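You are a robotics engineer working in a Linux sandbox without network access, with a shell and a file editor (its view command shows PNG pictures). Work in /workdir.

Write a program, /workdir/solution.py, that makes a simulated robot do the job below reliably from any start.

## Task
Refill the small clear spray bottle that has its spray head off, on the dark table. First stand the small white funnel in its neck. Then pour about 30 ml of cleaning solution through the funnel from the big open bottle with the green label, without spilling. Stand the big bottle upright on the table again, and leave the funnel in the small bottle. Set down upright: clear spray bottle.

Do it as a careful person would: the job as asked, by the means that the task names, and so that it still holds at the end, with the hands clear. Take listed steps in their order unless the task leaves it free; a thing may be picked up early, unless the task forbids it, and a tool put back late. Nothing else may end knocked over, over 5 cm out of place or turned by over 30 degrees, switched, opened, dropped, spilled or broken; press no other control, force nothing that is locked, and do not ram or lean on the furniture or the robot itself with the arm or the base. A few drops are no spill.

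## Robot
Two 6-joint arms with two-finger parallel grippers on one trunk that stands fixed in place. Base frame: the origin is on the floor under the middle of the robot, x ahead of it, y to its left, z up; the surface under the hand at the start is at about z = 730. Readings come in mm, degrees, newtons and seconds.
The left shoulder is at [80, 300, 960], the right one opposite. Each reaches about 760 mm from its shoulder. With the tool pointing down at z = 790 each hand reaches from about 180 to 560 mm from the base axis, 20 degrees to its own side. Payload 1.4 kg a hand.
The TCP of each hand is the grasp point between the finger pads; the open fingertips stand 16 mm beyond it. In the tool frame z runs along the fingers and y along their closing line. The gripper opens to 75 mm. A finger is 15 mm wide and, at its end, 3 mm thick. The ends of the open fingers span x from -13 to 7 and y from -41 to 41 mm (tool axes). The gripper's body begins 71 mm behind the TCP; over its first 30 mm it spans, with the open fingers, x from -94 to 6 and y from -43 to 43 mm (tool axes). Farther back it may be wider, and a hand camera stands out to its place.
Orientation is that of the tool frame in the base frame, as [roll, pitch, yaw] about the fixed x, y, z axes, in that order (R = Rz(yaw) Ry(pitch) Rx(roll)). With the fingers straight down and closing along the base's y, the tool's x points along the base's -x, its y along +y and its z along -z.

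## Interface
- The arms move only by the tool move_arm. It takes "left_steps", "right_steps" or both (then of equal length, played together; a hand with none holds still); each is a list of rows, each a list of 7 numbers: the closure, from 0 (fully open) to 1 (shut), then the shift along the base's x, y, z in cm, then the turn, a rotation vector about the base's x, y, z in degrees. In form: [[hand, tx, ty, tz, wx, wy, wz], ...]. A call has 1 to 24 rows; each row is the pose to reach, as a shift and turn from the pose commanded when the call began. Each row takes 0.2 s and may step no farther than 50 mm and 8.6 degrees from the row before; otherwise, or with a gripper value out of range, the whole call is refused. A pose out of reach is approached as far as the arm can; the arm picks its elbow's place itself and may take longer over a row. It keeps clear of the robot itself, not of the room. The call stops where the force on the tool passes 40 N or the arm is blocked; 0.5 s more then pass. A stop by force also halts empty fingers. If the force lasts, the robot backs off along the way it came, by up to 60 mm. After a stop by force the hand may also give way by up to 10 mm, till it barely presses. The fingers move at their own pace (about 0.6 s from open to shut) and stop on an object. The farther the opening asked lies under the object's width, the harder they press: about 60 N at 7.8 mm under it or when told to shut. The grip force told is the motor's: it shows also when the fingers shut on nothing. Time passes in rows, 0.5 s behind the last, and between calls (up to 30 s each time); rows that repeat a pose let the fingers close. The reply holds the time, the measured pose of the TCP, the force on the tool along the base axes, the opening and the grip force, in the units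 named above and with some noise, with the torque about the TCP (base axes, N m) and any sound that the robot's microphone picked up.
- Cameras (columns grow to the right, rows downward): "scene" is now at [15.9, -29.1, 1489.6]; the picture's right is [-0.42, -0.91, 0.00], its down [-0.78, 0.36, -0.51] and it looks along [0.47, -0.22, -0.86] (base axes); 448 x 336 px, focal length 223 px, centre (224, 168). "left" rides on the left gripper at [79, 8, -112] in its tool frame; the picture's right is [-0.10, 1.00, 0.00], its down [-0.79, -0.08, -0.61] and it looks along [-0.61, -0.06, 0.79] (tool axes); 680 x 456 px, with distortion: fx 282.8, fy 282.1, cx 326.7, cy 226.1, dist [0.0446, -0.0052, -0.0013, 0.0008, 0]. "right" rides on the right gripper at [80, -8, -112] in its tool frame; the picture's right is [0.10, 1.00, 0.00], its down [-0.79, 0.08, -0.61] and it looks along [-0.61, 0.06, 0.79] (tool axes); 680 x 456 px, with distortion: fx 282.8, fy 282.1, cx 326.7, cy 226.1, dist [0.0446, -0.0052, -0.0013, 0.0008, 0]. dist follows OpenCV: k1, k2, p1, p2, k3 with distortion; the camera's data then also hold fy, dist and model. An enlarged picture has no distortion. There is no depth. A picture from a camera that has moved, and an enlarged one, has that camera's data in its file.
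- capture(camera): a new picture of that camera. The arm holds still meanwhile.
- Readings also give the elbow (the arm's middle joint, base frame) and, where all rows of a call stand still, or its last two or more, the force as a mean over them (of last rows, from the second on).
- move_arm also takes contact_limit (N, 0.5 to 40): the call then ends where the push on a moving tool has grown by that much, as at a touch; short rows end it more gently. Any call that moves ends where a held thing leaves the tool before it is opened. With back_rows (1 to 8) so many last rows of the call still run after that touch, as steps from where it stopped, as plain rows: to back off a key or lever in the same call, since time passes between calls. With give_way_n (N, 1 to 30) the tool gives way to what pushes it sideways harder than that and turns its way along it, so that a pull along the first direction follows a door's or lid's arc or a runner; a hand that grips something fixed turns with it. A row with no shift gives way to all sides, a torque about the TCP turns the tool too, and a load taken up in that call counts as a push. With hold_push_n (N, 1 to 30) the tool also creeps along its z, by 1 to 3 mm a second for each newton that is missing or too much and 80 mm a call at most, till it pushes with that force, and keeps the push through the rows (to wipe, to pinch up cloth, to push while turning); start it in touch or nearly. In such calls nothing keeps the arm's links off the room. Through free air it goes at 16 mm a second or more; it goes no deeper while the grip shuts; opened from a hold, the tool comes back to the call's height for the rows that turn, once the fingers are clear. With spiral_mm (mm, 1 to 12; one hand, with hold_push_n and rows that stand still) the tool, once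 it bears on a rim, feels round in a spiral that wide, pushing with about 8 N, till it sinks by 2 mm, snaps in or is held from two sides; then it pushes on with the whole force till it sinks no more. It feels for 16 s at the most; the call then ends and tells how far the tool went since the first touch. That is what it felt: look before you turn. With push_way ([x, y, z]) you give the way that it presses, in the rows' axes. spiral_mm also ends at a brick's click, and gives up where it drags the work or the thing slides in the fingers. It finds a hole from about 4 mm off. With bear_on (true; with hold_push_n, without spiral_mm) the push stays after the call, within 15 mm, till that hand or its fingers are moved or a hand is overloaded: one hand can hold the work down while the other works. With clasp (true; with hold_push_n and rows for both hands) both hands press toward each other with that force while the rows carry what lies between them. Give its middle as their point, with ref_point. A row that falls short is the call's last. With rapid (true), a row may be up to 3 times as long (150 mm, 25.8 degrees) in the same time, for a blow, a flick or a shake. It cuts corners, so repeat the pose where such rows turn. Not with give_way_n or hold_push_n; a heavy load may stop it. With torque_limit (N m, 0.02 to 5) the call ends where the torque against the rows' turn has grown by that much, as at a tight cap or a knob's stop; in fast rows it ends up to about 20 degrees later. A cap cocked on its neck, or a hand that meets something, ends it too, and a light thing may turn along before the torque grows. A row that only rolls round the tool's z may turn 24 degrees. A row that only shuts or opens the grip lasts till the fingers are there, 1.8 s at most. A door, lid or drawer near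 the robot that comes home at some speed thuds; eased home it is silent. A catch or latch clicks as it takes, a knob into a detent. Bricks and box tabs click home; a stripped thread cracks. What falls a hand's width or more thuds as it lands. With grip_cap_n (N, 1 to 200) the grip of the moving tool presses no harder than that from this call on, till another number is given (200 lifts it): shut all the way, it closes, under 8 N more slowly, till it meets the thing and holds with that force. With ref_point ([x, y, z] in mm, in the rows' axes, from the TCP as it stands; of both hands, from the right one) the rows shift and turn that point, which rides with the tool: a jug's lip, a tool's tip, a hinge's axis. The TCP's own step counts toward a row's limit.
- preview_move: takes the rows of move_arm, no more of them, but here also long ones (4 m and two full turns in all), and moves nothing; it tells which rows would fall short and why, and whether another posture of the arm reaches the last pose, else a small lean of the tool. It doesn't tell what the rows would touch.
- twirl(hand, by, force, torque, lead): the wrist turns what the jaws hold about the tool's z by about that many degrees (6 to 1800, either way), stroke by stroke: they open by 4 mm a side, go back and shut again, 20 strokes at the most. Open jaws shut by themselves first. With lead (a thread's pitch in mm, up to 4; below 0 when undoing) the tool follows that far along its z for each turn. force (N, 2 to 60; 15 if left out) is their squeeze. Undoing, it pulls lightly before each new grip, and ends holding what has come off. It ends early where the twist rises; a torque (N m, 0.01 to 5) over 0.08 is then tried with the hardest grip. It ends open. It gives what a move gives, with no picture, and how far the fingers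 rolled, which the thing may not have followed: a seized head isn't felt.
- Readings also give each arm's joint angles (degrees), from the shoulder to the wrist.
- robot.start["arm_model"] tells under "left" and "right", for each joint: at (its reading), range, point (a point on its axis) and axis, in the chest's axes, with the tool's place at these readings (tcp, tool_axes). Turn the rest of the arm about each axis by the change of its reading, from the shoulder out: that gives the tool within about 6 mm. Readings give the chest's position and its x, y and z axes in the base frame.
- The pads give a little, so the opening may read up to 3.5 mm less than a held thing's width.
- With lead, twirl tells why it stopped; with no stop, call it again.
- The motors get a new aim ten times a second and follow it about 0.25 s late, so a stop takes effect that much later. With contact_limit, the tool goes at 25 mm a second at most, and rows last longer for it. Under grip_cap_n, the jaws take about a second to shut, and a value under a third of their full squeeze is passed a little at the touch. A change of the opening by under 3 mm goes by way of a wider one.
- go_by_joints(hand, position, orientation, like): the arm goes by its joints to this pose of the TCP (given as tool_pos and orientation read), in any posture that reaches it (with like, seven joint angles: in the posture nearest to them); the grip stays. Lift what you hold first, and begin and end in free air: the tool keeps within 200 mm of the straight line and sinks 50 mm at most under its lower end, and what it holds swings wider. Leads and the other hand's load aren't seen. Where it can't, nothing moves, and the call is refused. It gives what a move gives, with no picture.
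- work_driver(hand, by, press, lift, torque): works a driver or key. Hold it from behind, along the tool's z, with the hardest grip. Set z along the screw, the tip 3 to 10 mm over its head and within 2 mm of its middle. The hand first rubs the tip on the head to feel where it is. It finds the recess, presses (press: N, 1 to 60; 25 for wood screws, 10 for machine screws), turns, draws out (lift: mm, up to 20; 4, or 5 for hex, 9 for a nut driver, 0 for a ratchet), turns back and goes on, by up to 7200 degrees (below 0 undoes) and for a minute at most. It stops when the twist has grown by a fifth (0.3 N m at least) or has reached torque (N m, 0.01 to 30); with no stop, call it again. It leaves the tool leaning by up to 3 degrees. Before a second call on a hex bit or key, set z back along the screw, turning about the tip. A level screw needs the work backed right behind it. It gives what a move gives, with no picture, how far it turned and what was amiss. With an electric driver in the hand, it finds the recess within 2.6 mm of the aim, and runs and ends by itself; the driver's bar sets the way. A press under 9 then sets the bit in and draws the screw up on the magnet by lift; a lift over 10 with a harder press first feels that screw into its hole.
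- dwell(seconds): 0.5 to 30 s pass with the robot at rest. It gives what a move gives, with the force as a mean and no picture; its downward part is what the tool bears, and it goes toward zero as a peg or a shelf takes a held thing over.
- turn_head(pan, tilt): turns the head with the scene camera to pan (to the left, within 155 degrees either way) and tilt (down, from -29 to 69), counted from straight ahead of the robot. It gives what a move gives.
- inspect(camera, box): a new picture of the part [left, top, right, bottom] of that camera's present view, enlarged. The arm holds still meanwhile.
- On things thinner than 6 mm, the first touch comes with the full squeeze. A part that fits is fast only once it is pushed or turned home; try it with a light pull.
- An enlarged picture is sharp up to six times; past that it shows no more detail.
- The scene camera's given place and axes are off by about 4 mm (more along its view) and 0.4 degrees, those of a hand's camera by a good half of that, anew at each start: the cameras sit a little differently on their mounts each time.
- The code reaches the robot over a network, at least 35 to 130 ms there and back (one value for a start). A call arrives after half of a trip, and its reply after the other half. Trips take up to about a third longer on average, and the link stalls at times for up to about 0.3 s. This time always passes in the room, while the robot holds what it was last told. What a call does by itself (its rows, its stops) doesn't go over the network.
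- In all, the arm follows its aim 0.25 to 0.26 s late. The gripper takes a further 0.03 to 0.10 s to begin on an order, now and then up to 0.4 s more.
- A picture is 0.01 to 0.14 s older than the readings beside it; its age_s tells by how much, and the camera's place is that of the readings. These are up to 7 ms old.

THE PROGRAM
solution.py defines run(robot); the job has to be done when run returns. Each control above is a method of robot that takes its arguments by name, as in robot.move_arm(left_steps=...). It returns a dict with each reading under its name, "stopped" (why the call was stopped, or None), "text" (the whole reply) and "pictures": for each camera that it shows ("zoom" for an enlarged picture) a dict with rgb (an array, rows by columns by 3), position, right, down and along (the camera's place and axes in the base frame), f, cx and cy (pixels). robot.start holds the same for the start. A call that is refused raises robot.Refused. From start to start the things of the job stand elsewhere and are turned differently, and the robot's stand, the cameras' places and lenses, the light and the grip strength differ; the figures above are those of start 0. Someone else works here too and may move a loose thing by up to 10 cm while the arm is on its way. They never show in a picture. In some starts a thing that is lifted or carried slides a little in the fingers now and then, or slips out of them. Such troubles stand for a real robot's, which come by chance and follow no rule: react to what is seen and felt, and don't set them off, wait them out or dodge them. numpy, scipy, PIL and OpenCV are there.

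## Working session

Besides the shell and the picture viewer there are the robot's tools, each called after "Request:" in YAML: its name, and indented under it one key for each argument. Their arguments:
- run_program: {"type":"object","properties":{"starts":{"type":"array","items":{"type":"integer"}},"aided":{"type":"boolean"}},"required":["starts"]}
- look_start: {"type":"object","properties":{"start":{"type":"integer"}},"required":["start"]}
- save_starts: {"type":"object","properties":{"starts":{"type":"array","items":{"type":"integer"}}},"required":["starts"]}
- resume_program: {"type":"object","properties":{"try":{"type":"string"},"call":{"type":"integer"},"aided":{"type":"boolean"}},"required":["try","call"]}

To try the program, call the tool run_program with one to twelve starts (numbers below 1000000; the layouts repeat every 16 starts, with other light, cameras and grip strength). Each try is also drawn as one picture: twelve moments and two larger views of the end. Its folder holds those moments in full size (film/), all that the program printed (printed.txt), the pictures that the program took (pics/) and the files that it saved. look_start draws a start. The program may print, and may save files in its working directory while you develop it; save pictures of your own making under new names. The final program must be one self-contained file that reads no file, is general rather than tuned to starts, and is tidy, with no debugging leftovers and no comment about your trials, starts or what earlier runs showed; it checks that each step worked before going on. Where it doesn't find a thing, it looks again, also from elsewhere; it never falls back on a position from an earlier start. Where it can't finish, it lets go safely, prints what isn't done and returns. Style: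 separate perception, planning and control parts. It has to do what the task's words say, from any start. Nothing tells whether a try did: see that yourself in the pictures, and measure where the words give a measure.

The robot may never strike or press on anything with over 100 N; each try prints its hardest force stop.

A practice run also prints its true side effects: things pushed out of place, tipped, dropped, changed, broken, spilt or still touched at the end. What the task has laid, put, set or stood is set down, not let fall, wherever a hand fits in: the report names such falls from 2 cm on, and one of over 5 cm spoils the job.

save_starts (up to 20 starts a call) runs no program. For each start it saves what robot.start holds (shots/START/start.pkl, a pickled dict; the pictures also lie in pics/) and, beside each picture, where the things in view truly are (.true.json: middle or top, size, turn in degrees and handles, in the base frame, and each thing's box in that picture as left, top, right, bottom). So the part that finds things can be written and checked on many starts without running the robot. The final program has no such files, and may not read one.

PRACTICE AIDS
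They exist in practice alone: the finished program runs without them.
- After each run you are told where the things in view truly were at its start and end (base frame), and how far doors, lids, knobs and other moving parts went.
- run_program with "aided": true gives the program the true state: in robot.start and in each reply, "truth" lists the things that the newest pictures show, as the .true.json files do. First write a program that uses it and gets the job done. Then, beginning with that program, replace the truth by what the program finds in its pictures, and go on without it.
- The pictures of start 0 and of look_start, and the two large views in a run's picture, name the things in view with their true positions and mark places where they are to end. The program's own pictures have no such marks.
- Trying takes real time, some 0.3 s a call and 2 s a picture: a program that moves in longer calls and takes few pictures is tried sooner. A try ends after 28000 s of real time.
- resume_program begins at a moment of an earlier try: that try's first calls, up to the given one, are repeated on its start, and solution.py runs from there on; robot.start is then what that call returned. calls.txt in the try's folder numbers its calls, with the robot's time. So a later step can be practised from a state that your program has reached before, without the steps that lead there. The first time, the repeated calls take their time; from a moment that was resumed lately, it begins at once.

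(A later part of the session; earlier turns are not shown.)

```bash
cd /workdir && cat dev/build.sh dev/tail.py dev/vis.py dev/x0.py dev/t12.py dev/t11.py dev/t10.py dev/ds.py dev/sf.py
```

```text
#!/bin/bash
# build.sh [extra files...] : dev build.  build.sh final : the clean program
cd /workdir
if [ "$1" = final ]; then cat src/[a-y]_*.py > solution.py; else cat src/[a-y]_*.py "$@" dev/tail.py > solution.py; fi
python3 -m py_compile solution.py && wc -l solution.py


# ---- dev instrumentation ----
import pickle as _pk, time as _time, traceback as _tb, json as _json
np.set_printoptions(suppress=True,precision=1,linewidth=200)
_FITS=[]; _CALLS=[]; _TRUTH={}; _NOW=[0.0]; _VIEWS=[]
def _pack(view):
    if not hasattr(view,'_id'):
        view._id=len(_VIEWS)
        _VIEWS.append(dict(jpg=cv2.imencode('.jpg',view.rgb[:,:,::-1].astype('u1'),[cv2.IMWRITE_JPEG_QUALITY,96,cv2.IMWRITE_JPEG_SAMPLING_FACTOR,cv2.IMWRITE_JPEG_SAMPLING_FACTOR_444])[1],p=view.frame.p,R=view.frame.R,f=view.f,centre=view.centre,call=len(_CALLS),t=_NOW[0],cam=_CALLS[-1][1].get('camera') if _CALLS else None))
    _VIEWS[view._id]['hidden']=cv2.imencode('.png',view.hidden)[1]
    return view._id
_fit=fit
def fit(view,shape,start,prior,*a,**k):
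    r=_fit(view,shape,start,prior,*a,**k)
    _FITS.append(dict(view=_pack(view),hidden=cv2.imencode('.png',view.hidden)[1],shape=shape.name,tips=getattr(shape,'points',None),start=(start.foot,start.axis),prior=(prior.foot,prior.axis),a=a,k=k,foot=r.place.foot,axis=r.place.axis,seen=r.seen,match=r.match,truth=dict(_TRUTH)))
    return r
_masked=Rig.masked
def _z(self,*a,**k):
    v=_masked(self,*a,**k); _pack(v); return v
Rig.masked=_z
class _Proxy:
    def __init__(s,r): s._r=r; s.start=r.start; s.Refused=r.Refused; s._see(r.start)
    def _see(s,r):
        _NOW[0]=r.get('t',_NOW[0])
        for t in r.get('truth',[]): _TRUTH[t['name']]=t
    def __getattr__(s,n):
        def call(**k):
            r=getattr(s._r,n)(**k); s._see(r)
            _CALLS.append((n,k,{a:b for a,b in r.items() if a!='pictures'}))
            extra=[l for l in r['text'].split('\n') if not l.startswith(('left_','right_','chest','head','t:','taken')) and 'joints allow' not in l and 'times; it has' not in l]
            if extra or r['stopped']: print('   [%d %s]'%(len(_CALLS),n),r['stopped'],extra)
            return r
        return call
def dbg(*a): print('  %5.1f #%d f%d'%(_NOW[0],len(_CALLS),len(_FITS)),*[round(float(x),2) if isinstance(x,(float,np.floating)) else x for x in a])
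def truth(n):
    t=_TRUTH.get({'F':'small white funnel','S':'white-topped spray bottle','B':'solution bottle'}[n]); return t and {k:v for k,v in t.items() if k not in('name','size')}
_run=run
def run(robot):
    t0=_time.time()
    try: _run(_Proxy(robot))
    except Exception: print(_tb.format_exc())
    _pk.dump(dict(fits=_FITS,views=_VIEWS,calls=_CALLS,truth=_TRUTH,start={a:b for a,b in robot.start.items() if a!='pictures'}),open('log.pkl','wb'))
    print('real %.0f cpu %.0f'%(_time.time()-t0,_time.process_time()))
import json,pickle,glob,os,sys,time
exec(''.join(open(f).read() for f in sorted(glob.glob('/workdir/src/[a-y]_*.py'))))
np.set_printoptions(suppress=True,precision=2,linewidth=200)
def loadpic(f):
    p=json.load(open(f[:-4]+'.json')); p['rgb']=cv2.imread(f)[:,:,::-1]; return p
def draw(view,items,gain=1.6,label=''):
    im=np.clip(view.rgb[:,:,::-1]*gain,0,255).astype('u1').copy()
    im[view.hidden>0]=im[view.hidden>0]//2+np.uint8([40,0,0])
    for shape,place,col in items:
        P,N=shape.outline(view,place)
        for u in view.project(P):
            if np.abs(u).max()<3000: cv2.circle(im,(int(u[0]*16),int(u[1]*16)),14,col,-1,cv2.LINE_AA,4)
    cv2.putText(im,label,(3,14),0,0.5,(0,255,255),1)
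    return im
def mont(ims,cols,w=600,out='/workdir/dev/m.png'):
    h=int(max(i.shape[0]*w/i.shape[1] for i in ims)); r=[]
    for i in ims:
        i=cv2.resize(i,(w,int(i.shape[0]*w/i.shape[1])),interpolation=cv2.INTER_AREA if i.shape[1]>w else cv2.INTER_CUBIC); r.append(np.pad(i,((0,h-i.shape[0]),(0,0),(0,0))))
    while len(r)%cols: r.append(np.zeros_like(r[0]))
    cv2.imwrite(out,np.vstack([np.hstack(r[i:i+cols]) for i in range(0,len(r),cols)]))
SH={s.name:s for s in list(globals().values()) if isinstance(s,Shape)}
def loadlog(run):
    a=str(run).split(':'); d=glob.glob(f'/workdir/runs/{int(a[0]):03d}_start'+(a[1] if a[1:] else '*'))[0]; return pickle.load(open(d+'/log.pkl','rb'))
def getview(L,i,hidden=None):
    d=L['views'][i]; R=d['R']
    v=View(dict(rgb=cv2.imdecode(d['jpg'],1)[:,:,::-1],position=d['p'],right=R[:,0],down=R[:,1],along=R[:,2],f=d['f'],cx=d['centre'][0]+.5,cy=d['centre'][1]+.5))
    v.hidden=cv2.imdecode(d['hidden'] if hidden is None else hidden,0); return v
def fitshape(F):
    if F['shape']=='fingertips':
        s=Fingertips.__new__(Fingertips); s.points=F['tips']; s.place=Place(s.points.mean(0),UP); return s
    return SH[F['shape']]
def showfits(L,idx,gain=1.5):
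    ims=[]
    for i in idx:
        F=L['fits'][i]; v=getview(L,F['view'],F['hidden'])
        ims.append(draw(v,[(fitshape(F),Place(F['foot'],F['axis']),(0,0,255))],gain,'f%d v%d t%.0f seen %.2f match %.2f'%(i,F['view'],L['views'][F['view']]['t'],F['seen'],F['match'])))
    return ims

def look(camera,shape,guess,reach,tilt_sd=4,view=None):
    view=view or camera.zoom(shape.surface(guess,count=12),reach*0.8+3)
    d=np.linalg.norm(guess.at(shape.height/2)-view.frame.p)
    n=int(reach/d/0.04)
    start=search(view,shape,guess,reach,1+0.03*np.arange(-n,n+1))
    return fit(view,shape,start,guess,max(reach/2,5),tilt_sd)
def grasp_pose(place,height,R,pad):
    R=turn(turn_between(UP,place.axis))@R
    return Pose(place.at(height)-R@pad,R)
def travel(hand,pose,speed=150):
    q,ok=hand.arm.solve([pose]); assert ok[0]; hand.follow(joint_line(hand.joints,q[0])[1:],speed)
def pour_pose(F,grip,yaw,psi,tilt,height=30,before=5):
    way=heading(yaw); ax=np.cross(UP,way)
    Rb=turn(tilt*ax)@turn([0,0,yaw-psi])
    lip_local=turn([0,0,psi])@np.array([10.5,0,155.5])
    lip=F+UP*height-way*before
    fr=Pose(lip-Rb@lip_local,Rb)
    return Pose(fr.out(grip.p),Rb@grip.R)
def resumed(robot,n,*parts):
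    import pickle,glob
    robot.start=pickle.load(open(f'/workdir/shots/{n}/start.pkl','rb'))
    calls=[]
    for run,call in parts:
        L=pickle.load(open(glob.glob(f'/workdir/runs/{run:03d}_*')[0]+'/log.pkl','rb'))
        if not calls: robot.start.update(L['start'])
        calls+=L['calls'][:call]
    rig=Rig(robot)
    for name,k,r in calls:
        if name=='move_arm':
            for s,h in rig.hands.items():
                if s+'_steps' in k:
                    row=k[s+'_steps'][-1]; h.aim=Pose(h.aim.p+10*np.array(row[1:4]),turn(row[4:])@h.aim.R); h.closure=row[0]
            rig.take(r)
    for h in rig.hands.values():
        h.aim_joints=h.arm.solve([h.aim],h.joints)[0][0]; h.sag=h.joints-h.aim_joints
    return rig
exec(open('/workdir/dev/vis.py').read())
SC=pickle.load(open('/workdir/dev/scenes.pkl','rb')); EYE={'left':np.array([79,8,-112.]),'right':np.array([80,-8,-112.])}
def setup(n):
    d=SC[n]; sc=Scene(d['table'],[(SH[a],Place(b,UP)) for a,b in d['things']],d['litter'])
    arms={s:Arm(d['start'],s) for s in EYE}; park={s:arms[s].solve([park_pose(s)])[0] for s in EYE}
    body={s:arms[s].body(park[s],hand_balls(75)) for s in EYE}; room=room_border(sc.table,np.vstack(list(body.values())))
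    return sc,{s:Space(arms[s],sc,room,body['left' if s=='right' else 'right'],hand_balls(75)) for s in EYE},park
def g(c): return '%.0f(y%.0f p%.0f%s)'%(c.score,c.how.yaw,c.how.pitch,' k%d'%c.how.skew if hasattr(c.how,'skew') else '')
if __name__=='__main__':
  for n in [int(a) for a in sys.argv[1:]] or sorted(SC):
    sc,sp,park=setup(n); t0=time.time(); print('==',n,sc.place_of(SMALL).foot[:2])
    for s in EYE:
        a,b=plan_funnel_pick(sp[s],EYE[s]),plan_funnel_seating(sp[s],EYE[s]); p=best_pair(a,b,lambda x,y:x.pitch==y.pitch)
        if p: print('  funnel',s,g(p[0]),g(p[1]),len(a),len(b))
    sc2=sc.without(FUNNEL,SMALL).including(READY,sc.place_of(SMALL))
    for s in EYE:
        S=replace(sp[s],scene=sc2); a=plan_big_pick(S,EYE[s]); o='left' if s=='right' else 'right'
        for pitch,H in BIG_HOLDS:
            aa=[c for c in a if c.how.pitch==pitch]
            if not aa: continue
            held=aa[0].how.held(); b=plan_pours(replace(S,hand=hand_balls(62)),EYE[s],pitch,held); out=[]
            for c in b[:3]:
                course=c.how.course(held,upright_frame(sc2.place_of(READY),128)); q=S.arm.solve(course)[0]
                load=np.vstack([thing_balls(BIG,held.out_of(P)) for P in course[2:]])
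                l=plan_lookout(replace(sp[o],scene=sc2,other_arm=S.arm.body(q,hand_balls(62))),EYE[o],load)
                e=l[0].how[2]-sc2.place_of(READY).at(40) if l else None
                out.append(g(c)+(' L%.0f az%.0f el%.0f d%.0f'%(l[0].score,yaw_of(e),90-angle_between(e,UP),np.linalg.norm(e)) if l else ' no'))
            print('  big',s,g(aa[0]),len(b),' | '.join(out))
    print('  %.0fs'%(time.time()-t0),flush=True)
exec(open('/workdir/dev/vis.py').read())
# what the holder's camera sees near the pour
st=pickle.load(open('/workdir/shots/0/start.pkl','rb')); pic=st['pictures']['right']
tool=Pose(np.array(st['right_tool_pos']),Rotation.from_euler('xyz',st['right_orientation'],degrees=True).as_matrix())
v0=View(pic); mount=Pose(tool.into(v0.frame.p),tool.R.T@v0.frame.R)
ready=standing((0,0)); rim=upright_frame(ready,128); held=Grip(0,25,78,(-3,0,2)).held(); ims=[]
for pitch,H in BIG_HOLDS[:3]:
  held=Grip(0,pitch,H,(-3,0,2)).held()
  for skew in (15,30,45,-15,-30):
    P=Pour(0,skew,25).peek(held,rim); v=View(pic); v.rgb[:]=60; v.frame=Pose(P.out(mount.p),P.R@mount.R)
    for h in finger_hulls(62): v.hide(P.out(h),1.5)
    BIG.hide(v,held.out_of(P))
    ims.append(draw(v,[(READY,ready,(0,0,255))],1,'skew %d pitch %d'%(skew,pitch)))
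mont(ims,5,380)
import itertools
for t in (55,64,70,74,80,86):
    b=held.out_of(Pour(0,30,25).pose(held,rim,t)); pts=BIG.surface(b,np.array([(np.interp(h,BIG.profile[:,1],BIG.profile[:,0]),h) for h in np.arange(80,156,1.)]),72)
    print(t,cKDTree(pts).query(circle(rim.p,UP,26.3,72))[0].min(), BIG.surface(b,count=36)[:,2].min())
exec(open('/workdir/dev/ds.py').read())
out={}
for r in DS:
    L,o,v,T=dataset(r); t0=time.time()
    sc=read_scene(v,table_outline(o),(FUNNEL,SMALL,READY,BIG)); o_=[]
    for sh,pl in sc.things:
        d={k:np.linalg.norm(t[:2]-pl.foot[:2]) for k,t in T.items()}; k=min(d,key=d.get)
        o_.append('%s:%s%3.0f'%(sh.name[:3]+sh.name[-1],k if d[k]<40 else '-',min(d[k],99)))
    print(r,len(sc.litter),'%.1fs'%(time.time()-t0),' | '.join(o_))
    out[int(r[3:])%16]=dict(table=sc.table,things=[(s.name,p.foot) for s,p in sc.things],litter=sc.litter,start=L['start'])
pickle.dump(out,open('/workdir/dev/scenes.pkl','wb'))
exec(open('/workdir/dev/vis.py').read())
import copy
DS=['14:16','14:17','14:19']+['15:%d'%n for n in (18,20,21,22,23,24,25,26,27,28,30,31)]
NAMES={'F':'small white funnel','S':'white-topped spray bottle','B':'solution bottle','P':'pink-topped spray bottle','U':'purple-topped spray bottle','H':'white spray head'}
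def dataset(r):
    L=loadlog(r); o=getview(L,0); p=getview(L,1); rows=[]
    for y in range(0,p.size[1],336):
        rows.append([])
        for x in range(0,p.size[0],448):
            t=copy.copy(p); t._tones={}; t.rgb=p.rgb[y:y+336,x:x+448]; t.size=(448,336); t.centre=p.centre-[x,y]; rows[-1].append(t)
    v=joined(rows,o); v.hidden=p.hidden
    T={k:np.array(L['truth'][n]['centre']) for k,n in NAMES.items() if n in L['truth']}
    return L,o,v,T
# sf.py run cols width idx...  : show fits (idx) or views (vN)
exec(open('/workdir/dev/vis.py').read())
L=loadlog(sys.argv[1]); ims=[]
for a in sys.argv[4:]:
    if a[0]=='v':
        v=getview(L,int(a[1:])); v.hidden[:]=0; ims.append(draw(v,[],1.3,a+' t%.0f'%L['views'][int(a[1:])]['t']))
    else: ims+=showfits(L,[int(a)])
mont(ims,int(sys.argv[2]),int(sys.argv[3]))
```

```bash
cd /workdir && cat dev/e6.py dev/e8.py dev/e11.py dev/e10.py dev/t8.py dev/t9.py; ls runs
```

```text
def look(camera,shape,guess,reach,tilt_sd=4,view=None):
    view=view or camera.zoom(shape.surface(guess,count=12),reach*0.8+3)
    d=np.linalg.norm(guess.at(shape.height/2)-view.frame.p)
    n=int(reach/d/0.04)
    start=search(view,shape,guess,reach,1+0.03*np.arange(-n,n+1))
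    return fit(view,shape,start,guess,max(reach/2,5),tilt_sd)
def grasp_pose(place,height,R,pad):
    R=turn(turn_between(UP,place.axis))@R
    return Pose(place.at(height)-R@pad,R)
def travel(hand,pose,speed=150):
    q,ok=hand.arm.solve([pose]); assert ok[0]; hand.follow(joint_line(hand.joints,q[0])[1:],speed)
def pour_pose(F,grip,yaw,psi,tilt,height=30,before=5):
    way=heading(yaw); ax=np.cross(UP,way)
    Rb=turn(tilt*ax)@turn([0,0,yaw-psi])
    lip_local=turn([0,0,psi])@np.array([10.5,0,155.5])
    lip=F+UP*height-way*before
    fr=Pose(lip-Rb@lip_local,Rb)
    return Pose(fr.out(grip.p),Rb@grip.R)
def resumed(robot,run,n,call):
    import pickle,glob
    now=robot.start; print('resume keys',list(now))
    robot.start=pickle.load(open(f'/workdir/shots/{n}/start.pkl','rb'))
    L=pickle.load(open(glob.glob(f'/workdir/runs/{run:03d}_*')[0]+'/log.pkl','rb'))
    robot.start.update(L['start'])
    rig=Rig(robot)
    for name,k,r in L['calls'][:call]:
        if name=='move_arm':
            for s,h in rig.hands.items():
                if s+'_steps' in k:
                    row=k[s+'_steps'][-1]; h.aim=Pose(h.aim.p+10*np.array(row[1:4]),turn(row[4:])@h.aim.R); h.closure=row[0]
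            rig.take(r)
    for h in rig.hands.values(): h.aim_joints=h.arm.solve([h.aim],h.joints)[0][0]
    return rig
def run(robot):
    DEAD_BAND[:]=[.17,.45,.3,.25,.22,.2]
    rig=resumed(robot,6,0,67); h=rig.hands['right']; o=rig.hands['left']
    h.go(h.pose.shifted([0,0,70]),80)
    h.set_opening(75)
    travel(h,Pose(np.array([300,-250,1080.]),tool_axes(20,35)))
    m=h.camera.mount.p; print(h.camera.calibrate(),h.camera.mount.p-m)
    B=standing([583,-88]); S=standing([317,-73])
    R=tool_axes(-8,25); pad=np.array([-3,0,2.]); H=80
    g=grasp_pose(B,H,R,pad)
    travel(h,g.shifted(-55*R[:,2]+[0,0,130]))
    reach=25
    for back in (55,55,35,0,0):
        s=look(h.camera,BIG,B,reach); reach=8
        dbg('big',s.place.foot,np.degrees(s.place.axis[:2]),s.seen,s.match,'in tool',h.pose.into(s.place.at(H))); B=s.place
        want=grasp_pose(B,H,R,pad); want=want.shifted(-back*want.R[:,2]); h.go(want,learn=back>40); dbg('  err',h.pose.p-want.p,h.sag)
    h.set_opening(68,2,force=30); h.set_opening(50,6); dbg(h.opening,h.grip_force,h.force,truth('B'))
    s=look(h.camera,BIG,B,reach); held=s.place.into(h.pose); dbg('closed',held.at(H),held.axis*57,s.seen,s.match)
    p0=h.pose
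    h.go(p0.shifted([0,0,30]),30); dbg(h.pose.p-p0.p,h.force,h.sag)
    h.go(p0.shifted([0,0,150]),80); dbg(h.pose.p-p0.p,h.force,h.sag)
    s=look(h.camera,BIG,held.out_of(h.pose),reach); held=s.place.into(h.pose); dbg('lifted',held.at(H),held.axis*57,s.seen,s.match,truth('B'),h.opening,h.grip_force)
    # observer
    target=S.at(95); best=None
    for az in range(20,150,10):
        Rl=tool_axes(az+180,42); cam=target+300*(heading(az)*np.cos(np.radians(30))+UP*0.5)
        pose=Pose(cam-Rl@o.camera.mount.p,Rl); q,ok=o.arm.solve([pose]); print(az,ok,o.arm.leeway(q))
        if ok[0] and o.arm.leeway(q)[0]>8 and (best is None or abs(az-90)>best[0]): best=(abs(az-90),pose)
    travel(o,best[1])
    F=S.at(128); grip=Pose(np.array([0,0,H])-tool_axes(0,25)@pad,tool_axes(0,25))
    yaw,psi=90,30
    travel(h,pour_pose(F,grip,yaw,psi,0,185,75),100)
    def shots(tag):
        pts=np.vstack([SMALL.surface(S,count=8),S.at(200)[None]])
        o.camera.zoom(pts,15); rig.head.zoom(pts,15)
        dbg(tag,'v',len(_VIEWS)-2,truth('B'),truth('S'),truth('F'),h.force)
    path=[pour_pose(F,grip,yaw,psi,t,hh,b) for t,hh,b in [(20,165,55),(40,120,30),(55,75,15),(65,45,8)]]
    h.follow(straight(h.arm,[h.pose]+path,h.joints)[1:],80)
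    shots(65)
    for t in (68,70,72,73,74,75,76,77,78,79,80):
        want=pour_pose(F,grip,yaw,psi,t,36,6); h.go(want,20,learn=False)
        rig.take(robot.dwell(seconds=1.0))
        dbg('tilt read',angle_between(h.pose.R@grip.R[2],UP),h.pose.p-want.p)
        shots(t)
    for k in range(3):
        rig.take(robot.dwell(seconds=2.0)); shots('wait')
    h.go(pour_pose(F,grip,yaw,psi,65,45,8),40); shots('back')
    rig.take(robot.dwell(seconds=3.0)); shots('end')

def run(robot):
    DEAD_BAND[:]=[.17,.45,.3,.25,.22,.2]
    rig=resumed(robot,0,(6,67),(8,85),(9,40),(10,11)); h=rig.hands['right']; o=rig.hands['left']
    h.sag=np.array([0,1.0,.3,0.3,0,0])
    h.camera.mount=h.camera.mount.shifted([-.2,1.8,-.8])
    S=standing([318,-72]); pad=np.array([-3,0,2.]); H=80
    target=S.at(100)
    pts=np.vstack([SMALL.surface(S,count=8),S.at(200)[None]])
    az,el,D=68,16,345
    Rl=tool_axes(az+180,42); cam=target+D*(heading(az)*np.cos(np.radians(el))+UP*np.sin(np.radians(el)))
    travel(o,Pose(cam-Rl@o.camera.mount.p,Rl))
    grip=Pose(np.array([0,0,H])-tool_axes(0,25)@pad,tool_axes(0,25))
    held=Place(np.zeros(3),UP).into(grip)
    def inhand():
        now=held.out_of(h.pose); v=h.camera.zoom(BIG.surface(now,count=8),8)
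        s=fit(v,BIG,now,now,4,6,loose=8); r=s.place.into(h.pose); dbg('inhand',r.at(H),np.degrees(r.axis),s.seen,s.match); return r
    held=Place(np.array([2.5,.4,.5])-80*unit([-48.7,1.1,-30.2]),unit([-48.7,1.1,-30.2]))
    def shots(tag):
        o.camera.zoom(pts,15)
        dbg(tag,'v',len(_VIEWS)-1,truth('B'),h.force)
    shots('start')
    way=heading(90); t=62; shift=np.zeros(3)
    def step(t,height,learn):
        now=held.out_of(h.pose); axis=turn(t*np.cross(UP,way))@UP
        lip=lambda b: b.at(155.5)+10.5*unit(b.axis*b.axis[2]-UP)
        err=np.array(truth('B')['centre'])-now.at(77.75)
        want=h.pose.turned(turn_between(now.axis,axis),lip(now)).shifted(S.at(128+height)-6*way-lip(now)-err)
        h.go(want,25,learn=learn); now=held.out_of(h.pose)
        dbg('tilt',angle_between(now.axis,UP),h.pose.p-want.p,'lip',lip(now)+err-S.at(128))
    step(76,33,True)
    for t in (78,79,80,81,82,83):
        step(t,32,False); shots(t); rig.take(robot.dwell(seconds=1.5)); shots(t)
    for k in range(3): rig.take(robot.dwell(seconds=3)); shots('wait')
    step(70,40,False); shots('back')
    rig.take(robot.dwell(seconds=3.0)); shots('end')

def run(robot):
    rig=Rig(robot)
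    for h in rig.hands.values():
        sg=1 if h.side=='left' else -1
        if h.pose.p[2]<950: h.go(h.pose.shifted([0,0,50]),150)
        travel(h,Pose(np.array([225,sg*295,1090.]),tool_axes(0,60)))
    rig.turn_head(0,69)
    pts=np.array([[x,y,z] for x in (150,850) for y in (-450,450) for z in (730,890)],float)
    v=rig.head.panorama(pts); dbg(v.size,v.f)
    for n,t in list(_TRUTH.items()):
        if 'bottle' in n or 'funnel' in n or n=='white spray head':
            c=np.array(t['centre'])
            if abs(c[1])<450: rig.head.zoom(c[None],10); _VIEWS[-1]["what"]=n

def run(robot):
    DEAD_BAND[:]=[.17,.45,.3,.25,.22,.2]
    rig=resumed(robot,0,(6,67),(8,85),(9,40),(10,11),(12,36)); h=rig.hands['right']; o=rig.hands['left']
    h.sag=np.array([0,1.0,.3,0.3,0,0])
    h.camera.mount=h.camera.mount.shifted([-.2,1.8,-.8])
    S=standing([318,-72]); H=80
    held=Place(np.array([2.5,.4,.5])-80*unit([-48.7,1.1,-30.2]),unit([-48.7,1.1,-30.2]))
    way=heading(90)
    lip=lambda b: b.at(155.5)+10.5*unit(b.axis*b.axis[2]-UP+1e-3*way)
    def step(t,where,speed=50):
        now=held.out_of(h.pose); axis=turn(t*np.cross(UP,way))@UP
        want=h.pose.turned(turn_between(now.axis,axis),now.at(155.5)).shifted(np.array(where)-now.at(155.5))
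        h.go(want,speed); dbg('tilt',angle_between(held.out_of(h.pose).axis,UP),truth('B'))
    def level():
        step(30,[400,-120,1020],100); step(0,[420,-150,1030],100); step(0,[440,-30,1030],100); step(0,[440,-30,930],100)
        rig.take(robot.dwell(seconds=5))
        now=held.out_of(h.pose)
        h.camera.zoom(BIG.surface(now,count=8),8); o.camera.zoom(BIG.surface(now,count=8),15); dbg('level views',len(_VIEWS)-2,truth('B'))
    o.camera.zoom(SMALL.surface(S,count=8),15)
    o.go(o.pose.shifted([0,70,0]),100)
    level()
    step(0,[440,-30,1030],100); step(40,[440,-20,980],100); step(70,[440,-10,920],80); step(87,[440,-10,900],30)
    rig.take(robot.dwell(seconds=5)); o.camera.zoom()
    step(65,[440,-10,940],60)
    level()
exec(open('/workdir/dev/vis.py').read())
ims=[]
def level(v,pl,r,lo,hi,up):
    hs=np.arange(lo,hi,.1); out=[]
    for h in hs:
        P=circle(pl.at(h),up,r,120); d=(P-pl.at(h))@unit((v.frame.p-pl.at(h))*[1,1,0])/r
        u=v.project(P); t=sample(v.rgb,u); ok=v.sees(u); y=np.log(t[:,1]+5)-np.log(t[:,2]+5)+0.5*np.log(t[:,1]+5)
        out.append([y[(d>.8)&ok].mean(),y[(d<-.8)&ok].mean()])
    g=ndimage.gaussian_filter1d(np.array(out),3,axis=0,order=1)
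    return [(round(hs[np.argmax(np.abs(g[:,k]))],1),round(float(g[np.argmax(np.abs(g[:,k])),k]*100),2)) for k in (0,1)]
L8=loadlog(8); L=loadlog(13)
for i in (2,3,4,5,6,7):
    F=L8['fits'][i]; v=getview(L8,F['view'],F['hidden']); pl=Place(F['foot'],F['axis']); print('init',i,level(v,pl,31.3,70,105,pl.axis))
for i,c in ((1,[441,-35,843]),(2,[441,-35,843]),(4,[442,-36,842]),(5,[442,-36,842])):
    v=getview(L,i); g=Place(np.array(c,float)-78*UP,UP)
    if i in(2,5): v.hidden[:]=0
    s=fit(v,BIG,search(v,BIG,g,30,[.94,.97,1,1.03,1.06]),g,15,5,loose=5); s=fit(v,BIG,s.place,g,15,5)
    print(i,s.place.foot,s.place.axis,s.match,level(v,s.place,31.3,60,100,UP),level(v,s.place,31.3,60,100,s.place.axis)); ims.append(draw(v,[(BIG,s.place,(0,0,255))],1.3))
S=standing([318,-72]); v=getview(L,0)
s=fit(v,SMALL,search(v,SMALL,S,25,[.97,1,1.03]),S,15,4); print(s.match,level(v,s.place,18.3,10,40,s.place.axis)); ims.append(draw(v,[(SMALL,s.place,(0,0,255))],1.3))
ims.append(draw(getview(L,3),[],1.3))
mont(ims,3,620)
exec(open('/workdir/dev/vis.py').read())
st=loadlog(6)['start']; arm=Arm(st,'right')
aim=Pose(np.array(st['right_tool_pos']),Rotation.from_euler('xyz',st['right_orientation'],degrees=True).as_matrix())
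rows=[]; prev=None
for run,n in ((6,67),(8,85),(9,40),(10,11),(12,36),(13,99)):
    for i,(name,k,r) in enumerate(loadlog(run)['calls'][:n]):
        if name=='move_arm' and 'right_steps' in k:
            row=k['right_steps'][-1]; aim=Pose(aim.p+10*np.array(row[1:4]),turn(row[4:])@aim.R)
            P=Pose(np.array(r['right_tool_pos']),Rotation.from_euler('xyz',r['right_orientation'],degrees=True).as_matrix())
            q=arm.solve([P],np.array(r['right_joint angles'])[JOINTS])[0][0]; c=arm.solve([aim],q)[0][0]
            loaded=(run==8 and i>=19) or run>8
            p,R,piv,ax=arm.chain(q); com=P.out([20,0,12]); tq=np.sum(ax[0]*np.cross(com-piv[0],[0,0,-1e-3]),1)*loaded
            if prev is not None: rows.append((c-q,q-prev,tq,run,i))
            prev=q
E,D,T=[np.array([r[k] for r in rows]) for k in range(3)]
ok0=np.array([not(r[3]==6 and r[4]>50) and not(r[3]==8 and r[4]==18) for r in rows])
for j in range(6):
    ok=(np.abs(D[:,j])>0.3)&ok0; A=np.c_[np.ones(ok.sum()),np.sign(D[ok,j]),np.sign(D[ok,j])*np.abs(T[ok,j]),-T[ok,j]]
    x=np.linalg.lstsq(A,E[ok,j],rcond=None)[0]; print(j,ok.sum(),'bias,band,band/load,deg per (N m at 1 N)',x,'rms %.2f'%np.std(E[ok,j]-A@x),'torque range',T[:,j].min().round(2),T[:,j].max().round(2))
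002_start0
003_start0
004_start0
005_start0
006_start0
007_start1
008_start0
009_start0
010_start0
011_start0
012_start0
013_start0
014_start16
014_start17
014_start18
014_start19
015_start18
015_start20
015_start21
015_start22
015_start23
015_start24
015_start25
015_start26
015_start27
015_start28
015_start30
015_start31
```

```bash
cd /workdir && cat dev/e4.py; cat runs/006_start0/printed.txt | cut -c1-220 | head -80; sed -n 1,60p runs/012_start0/printed.txt | cut -c1-250
```

```text
def look(camera,shape,guess,reach,tilt_sd=4,view=None):
    view=view or camera.zoom(shape.surface(guess,count=12),reach*0.8+3)
    d=np.linalg.norm(guess.at(shape.height/2)-view.frame.p)
    n=int(reach/d/0.04)
    start=search(view,shape,guess,reach,1+0.03*np.arange(-n,n+1))
    return fit(view,shape,start,guess,max(reach/2,5),tilt_sd)
def grasp_pose(place,height,R,pad):
    R=turn(turn_between(UP,place.axis))@R
    return Pose(place.at(height)-R@pad,R)
def travel(hand,pose,speed=150):
    q,ok=hand.arm.solve([pose]); assert ok[0]; hand.follow(joint_line(hand.joints,q[0])[1:],speed)
def run(robot):
    rig=Rig(robot); h=rig.hands['right']
    F=standing(truth('F')['centre']); S=standing(truth('S')['centre'])
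    travel(h,Pose(np.array([300,-250,1080.]),tool_axes(20,35)))
    m=h.camera.mount.p; print(h.camera.calibrate(),h.camera.mount.p-m)
    R=tool_axes(25,70); pad=np.array([-4,0,0.])
    travel(h,grasp_pose(F,57,R,pad).shifted([0,0,110]))
    reach=30
    for up in (60,25,0,0):
        s=look(h.camera,FUNNEL,F,reach); reach=8
        dbg('funnel',s.place.foot,np.degrees(s.place.axis[:2]),s.seen,s.match,'in tool',h.pose.into(s.place.at(57))); F=s.place
        want=grasp_pose(F,57,R,pad).shifted([0,0,up]); h.go(want,within=1.5); dbg('  err',h.pose.p-want.p,h.sag)
    s=look(h.camera,FUNNEL,F,reach); dbg('final in tool',h.pose.into(s.place.at(57)),s.seen,s.match)
    h.set_opening(58,2,force=12); h.set_opening(40,6); dbg(h.opening,h.grip_force)
    s=look(h.camera,FUNNEL,F,reach); dbg('closed in tool',h.pose.into(s.place.at(57)),s.place.into(h.pose).axis*57,s.seen,s.match,truth('F'))
    held=s.place.into(h.pose)
    h.go(h.pose.shifted([0,0,40]),40)
    h.go(h.pose.shifted([0,0,90]),80)
    s=look(h.camera,FUNNEL,held.out_of(h.pose),6); held=s.place.into(h.pose); dbg('lifted in tool',held.at(57),held.axis*57,s.seen,s.match,truth('F'),h.opening,h.grip_force)
    S=Place(S.foot+F.foot-standing(truth('F')['centre']).foot*0-standing([412,-72]).foot,F.axis)
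    reach=20
    for up in (35,15,6,6,2,-3,-8,-15,-21):
        now=held.out_of(h.pose)
        want=h.pose.turned(turn_between(now.axis,S.axis)*(1 if up>10 else 0),now.foot).shifted(S.at(94+up)-now.foot)
        h.go(want,within=1.0)
        now=held.out_of(h.pose)
        view=h.camera.zoom(np.vstack([FUNNEL.surface(now,count=12),SMALL.surface(S,count=12)]),reach*0.8)
        if up>0:
            f=fit(view,FUNNEL,now,now,3,3); now=f.place; held=now.into(h.pose)
        for part in FUNNEL.parts: view.hide(FUNNEL.surface(now,part,24),1)
        s=look(None,SMALL,S,reach,view=view); S=s.place; reach=6
        dbg(up,'tip-mouth',now.foot-S.at(94),'err',h.pose.p-want.p,'S',S.foot,np.degrees(S.axis[:2]),s.seen,s.match,f.match,truth('F'),truth('S')['centre'])
    h.set_opening(66,5); h.go(h.pose.shifted([0,0,60]),40)
    rig.head.zoom(SMALL.surface(standing([318,-72])),50); dbg(truth('F'),truth('S'))
True [-0.1  1.8 -1. ]
    7.6 #4 f2 funnel [416.  -64.3 733.7] [-1.5 -0.7] 1.0 1.0 in tool [29.7  5.9 99.4]
   12.2 #7 f2   err [-1.1 -0.5 -0.5] [ 0.1  0.1  0.1  0.   0.1 -0.1]
   12.2 #8 f3 funnel [414.9 -64.5 733.9] [-1.6 -0.7] 1.0 1.0 in tool [17.7  0.6 55.2]
   17.6 #12 f3   err [-1.4 -1.2 -0.5] [-0.1 -0.  -0.   0.4  0.  -0.1]
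   17.6 #13 f4 funnel [414.7 -66.6 733.5] [-1.4 -0.8] 1.0 0.99 in tool [ 4.2 -1.5 23.5]
   22.9 #17 f4   err [-4.6 -1.5 -3.1] [ 0.   0.1 -0.1  0.5 -0.1 -0.1]
   22.9 #18 f5 funnel [412.8 -65.1 733.8] [-1.5 -0.7] 1.0 0.96 in tool [-8.6  1.6 -2. ]
   24.3 #19 f5   err [ 0.4  0.7 -0.5] [ 0.1  0.1 -0.1  0.3 -0.1  0.1]
   24.3 #20 f6 final in tool [-3.8 -0.7 -0.8] 1.0 0.99
   29.1 #22 f6 50.6 11.6
   29.1 #23 f7 closed in tool [-2.1 -0.1 -0.6] [-21.2  -0.2 -52.9] 0.73 0.9 {'centre': [411.0, -72.0, 760.0], 'yaw': 173.0, 'tilt': 0, 'foot_top_z': [730.0, 790.0]}
   34.0 #26 f8 lifted in tool [-2.5 -0.   0.2] [-21.5  -0.1 -52.8] 0.73 0.88 {'centre': [409.0, -73.0, 889.0], 'yaw': 173.0, 'tilt': 0, 'foot_top_z': [859.0, 919.0]} 50.6 11.8
   40.6 #31 f10 35 tip-mouth [ 0.1  0.  28.8] err [ 0.7  1.6 -1.7] S [320.1 -63.2 738.5] [-2.7 -1.2] 0.93 0.77 0.87 {'centre': [316.0, -73.0, 888.0], 'yaw': 173.0, 'tilt': 2, 'foot_top_z': [857.0, 919.0]} [318.0, -72.0, 
   43.5 #34 f12 15 tip-mouth [-0.5  1.2 14.4] err [ 0.2 -0.3 -0.4] S [320.5 -64.5 738.4] [-2.8 -1.4] 0.98 0.68 0.89 {'centre': [314.0, -72.0, 873.0], 'yaw': 174.0, 'tilt': 3, 'foot_top_z': [841.0, 905.0]} [318.0, -72.0, 
   45.1 #36 f14 6 tip-mouth [0.3 0.4 5.8] err [-0.5  0.3 -0.5] S [319.7 -64.6 738.4] [-3.2 -1.6] 0.96 0.66 0.87 {'centre': [314.0, -74.0, 865.0], 'yaw': 174.0, 'tilt': 3, 'foot_top_z': [833.0, 896.0]} [318.0, -72.0, 777.
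   50.1 #41 f16 6 tip-mouth [-0.2  0.5  6. ] err [-0.9  1.2  0.8] S [319.2 -63.4 739.2] [-3.5 -1.9] 0.95 0.71 0.9 {'centre': [313.0, -74.0, 865.0], 'yaw': 174.0, 'tilt': 3, 'foot_top_z': [833.0, 897.0]} [318.0, -72.0, 77
   54.9 #46 f18 2 tip-mouth [-2.3 -0.9  1. ] err [-2.4 -0.6 -1.3] S [318.5 -63.4 739. ] [-3.6 -1.9] 0.95 0.71 0.89 {'centre': [310.0, -75.0, 860.0], 'yaw': 174.0, 'tilt': 3, 'foot_top_z': [828.0, 892.0]} [318.0, -72.0, 7
   58.8 #50 f19 -3 tip-mouth [-0.5  0.4 -3.5] err [ 0.3 -0.2 -0.5] S [319.1 -64.1 739. ] [-3.5 -1.9] 0.95 0.69 0.89 {'centre': [313.0, -74.0, 855.0], 'yaw': 174.0, 'tilt': 3, 'foot_top_z': [824.0, 887.0]} [318.0, -72.0, 
   63.8 #55 f20 -8 tip-mouth [ 4.3  3.7 -3.8] err [2.5 1.6 2.7] S [319.2 -65.5 737.6] [-3.9 -1.9] 0.95 0.62 0.89 {'centre': [315.0, -72.0, 854.0], 'yaw': 174.0, 'tilt': 1, 'foot_top_z': [824.0, 885.0]} [317.0, -72.0, 777
   69.0 #60 f21 -15 tip-mouth [  2.5   0.9 -13.7] err [ 1.8 -0.3  0.3] S [319.3 -66.1 736.6] [-3.6 -1.8] 0.95 0.75 0.89 {'centre': [313.0, -76.0, 843.0], 'yaw': 174.0, 'tilt': 1, 'foot_top_z': [812.0, 873.0]} [315.0, -74
   74.0 #65 f22 -21 tip-mouth [  3.2   1.2 -20. ] err [1.8 0.7 0.8] S [319.3 -66.2 736.4] [-3.5 -1.4] 0.94 0.72 0.89 {'centre': [313.0, -75.0, 837.0], 'yaw': 174.0, 'tilt': 1, 'foot_top_z': [806.0, 867.0]} [316.0, -74.0,
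   78.9 #68 f22 {'centre': [317.0, -73.0, 828.0], 'yaw': 179.0, 'tilt': 5, 'foot_top_z': [796.0, 861.0]} {'centre': [317.0, -73.0, 777.0], 'yaw': -177.0, 'tilt': 0, 'foot_top_z': [730.0, 824.0]}
real 167 cpu 8
  268.9 #2 f0 start v 0 {'centre': [319.0, -153.0, 886.0], 'yaw': -176.0, 'tilt': 73, 'foot_top_z': [825.0, 946.0]} [-0.9 -3.1 -3.1]
  270.7 #3 f0 tilt 73.21 [-1.5  6.7 -2.3] lip [-0.9  0.2 34.3]
  273.1 #4 f0 tilt 76.49 [-1.5  2.9 -2.7] lip [-1.3 -3.3 31.2]
  273.1 #5 f0 78 v 1 {'centre': [317.0, -153.0, 881.0], 'yaw': -178.0, 'tilt': 76, 'foot_top_z': [823.0, 939.0]} [-1.2 -2.6 -3.4]
  275.4 #7 f0 78 v 2 {'centre': [317.0, -153.0, 881.0], 'yaw': -178.0, 'tilt': 76, 'foot_top_z': [823.0, 939.0]} [-1.  -2.2 -2.3]
  277.2 #8 f0 tilt 77.37 [-1.3  3.3 -3.5] lip [-1.  -2.8 30.6]
  277.2 #9 f0 79 v 3 {'centre': [317.0, -153.0, 882.0], 'yaw': -178.0, 'tilt': 77, 'foot_top_z': [825.0, 939.0]} [-1.7 -2.3 -3.6]
  279.6 #11 f0 79 v 4 {'centre': [317.0, -153.0, 882.0], 'yaw': -178.0, 'tilt': 77, 'foot_top_z': [825.0, 939.0]} [-1.5 -1.6 -3.1]
  281.4 #12 f0 tilt 78.47 [-1.   3.1 -3.5] lip [-0.6 -3.  30.4]
  281.4 #13 f0 80 v 5 {'centre': [317.0, -153.0, 883.0], 'yaw': -179.0, 'tilt': 78, 'foot_top_z': [827.0, 939.0]} [-0.3 -2.6 -2.5]
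  283.8 #15 f0 80 v 6 {'centre': [317.0, -153.0, 883.0], 'yaw': -179.0, 'tilt': 78, 'foot_top_z': [827.0, 939.0]} [-0.6 -1.5 -3.1]
  285.7 #16 f0 tilt 79.22 [-1.7  3.7 -3.5] lip [-1.2 -2.4 30.8]
  285.7 #17 f0 81 v 7 {'centre': [316.0, -153.0, 885.0], 'yaw': -179.0, 'tilt': 79, 'foot_top_z': [830.0, 940.0]} [-1.7 -3.5 -2.8]
  288.1 #19 f0 81 v 8 {'centre': [316.0, -152.0, 885.0], 'yaw': -179.0, 'tilt': 79, 'foot_top_z': [830.0, 941.0]} [-1.  -2.8 -2.8]
  290.1 #20 f0 tilt 80.32 [-1.1  3.9 -2.7] lip [-0.8 -2.1 31.5]
  290.1 #21 f0 82 v 9 {'centre': [317.0, -153.0, 887.0], 'yaw': -179.0, 'tilt': 80, 'foot_top_z': [833.0, 941.0]} [-1.1 -2.4 -2.5]
  292.5 #23 f0 82 v 10 {'centre': [317.0, -152.0, 887.0], 'yaw': -179.0, 'tilt': 80, 'foot_top_z': [833.0, 941.0]} [-0.8 -2.8 -2.5]
  294.4 #24 f0 tilt 81.38 [-0.8  3.9 -2.2] lip [-0.7 -2.1 31.9]
  294.4 #25 f0 83 v 11 {'centre': [318.0, -153.0, 889.0], 'yaw': -179.0, 'tilt': 81, 'foot_top_z': [836.0, 941.0]} [-1.7 -3.1 -2.6]
  296.8 #27 f0 83 v 12 {'centre': [318.0, -153.0, 889.0], 'yaw': -179.0, 'tilt': 81, 'foot_top_z': [836.0, 942.0]} [-1.1 -3.5 -3.8]
  300.6 #29 f0 wait v 13 {'centre': [318.0, -153.0, 889.0], 'yaw': -179.0, 'tilt': 81, 'foot_top_z': [836.0, 942.0]} [-1.4 -3.5 -3.7]
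  304.5 #31 f0 wait v 14 {'centre': [318.0, -153.0, 889.0], 'yaw': -179.0, 'tilt': 81, 'foot_top_z': [836.0, 942.0]} [-1.4 -3.5 -2.6]
  308.4 #33 f0 wait v 15 {'centre': [318.0, -153.0, 889.0], 'yaw': -179.0, 'tilt': 81, 'foot_top_z': [836.0, 942.0]} [-0.2 -3.  -2.2]
  312.9 #34 f0 tilt 69.52 [ 0.6  2.2 -0.3] lip [ 0.7 -4.  40.3]
  312.9 #35 f0 back v 16 {'centre': [316.0, -152.0, 879.0], 'yaw': -175.0, 'tilt': 69, 'foot_top_z': [813.0, 946.0]} [ 2.4  3.6 -4.5]
  316.7 #37 f0 end v 17 {'centre': [316.0, -152.0, 879.0], 'yaw': -175.0, 'tilt': 69, 'foot_top_z': [813.0, 946.0]} [ 1.9  3.4 -3.8]
real 498 cpu 3
```

```bash
cd /workdir && OMP_NUM_THREADS=1 timeout 570 python3 dev/t12.py 6 9 10 11 2>&1 | cut -c1-230
```

```text
== 6 [ 235.12 -208.02]
  funnel right 23(y60 p80) 23(y0 p80) 23 31
  big right 22(y15 p25) 0 
  big right 26(y15 p33) 4 13(y135 p33 k15) L27 az90 el28 d420 | 10(y90 p33 k15) L27 az90 el28 d420 | 9(y120 p33 k15) L27 az90 el28 d420
  big right 12(y8 p18) 0 
  big right 4(y8 p12) 0 
  6s
== 9 [ 478.   -192.31]
  big right 22(y8 p25) 21 26(y-90 p25 k-15) L29 az135 el20 d340 | 26(y-75 p25 k-15) L27 az150 el28 d420 | 26(y-60 p25 k-15) L26 az90 el20 d420
  big right 26(y8 p33) 13 20(y-45 p33 k-15) L27 az90 el20 d420 | 20(y-60 p33 k-15) L27 az90 el20 d340 | 20(y-75 p33 k-15) L27 az150 el28 d420
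  big right 12(y0 p18) 28 28(y-90 p18 k-30) L28 az135 el20 d520 | 28(y-75 p18 k-30) L24 az150 el28 d520 | 28(y-60 p18 k-30) L26 az90 el20 d340
  big right 4(y0 p12) 31 28(y-90 p12 k-30) L28 az135 el20 d520 | 28(y-75 p12 k-30) L24 az135 el20 d520 | 28(y-60 p12 k-30) L26 az90 el20 d340
  10s
== 10 [ 535.61 -250.34]
  funnel right 24(y30 p60) 24(y0 p60) 7 34
  big right 11(y22 p25) 17 22(y-45 p25 k-30) L24 az90 el20 d340 | 22(y-30 p25 k-30) L24 az90 el20 d340 | 22(y-75 p25 k-30) L28 az150 el20 d520
  big right 19(y22 p33) 8 11(y-75 p33 k-30) L28 az150 el20 d520 | 11(y-45 p33 k-30) L24 az90 el20 d340 | 11(y-60 p33 k-30) L23 az150 el20 d520
  big right 5(y22 p18) 22 28(y-60 p18 k-30) L23 az150 el20 d520 | 28(y-45 p18 k-30) L24 az90 el20 d340 | 28(y-30 p18 k-30) L24 az90 el20 d340
  big right 1(y22 p12) 27 28(y-60 p12 k-30) L24 az150 el20 d520 | 28(y-45 p12 k-30) L24 az90 el20 d340 | 28(y-30 p12 k-30) L24 az90 el20 d340
  8s
== 11 [565.   -80.03]
  1s
```

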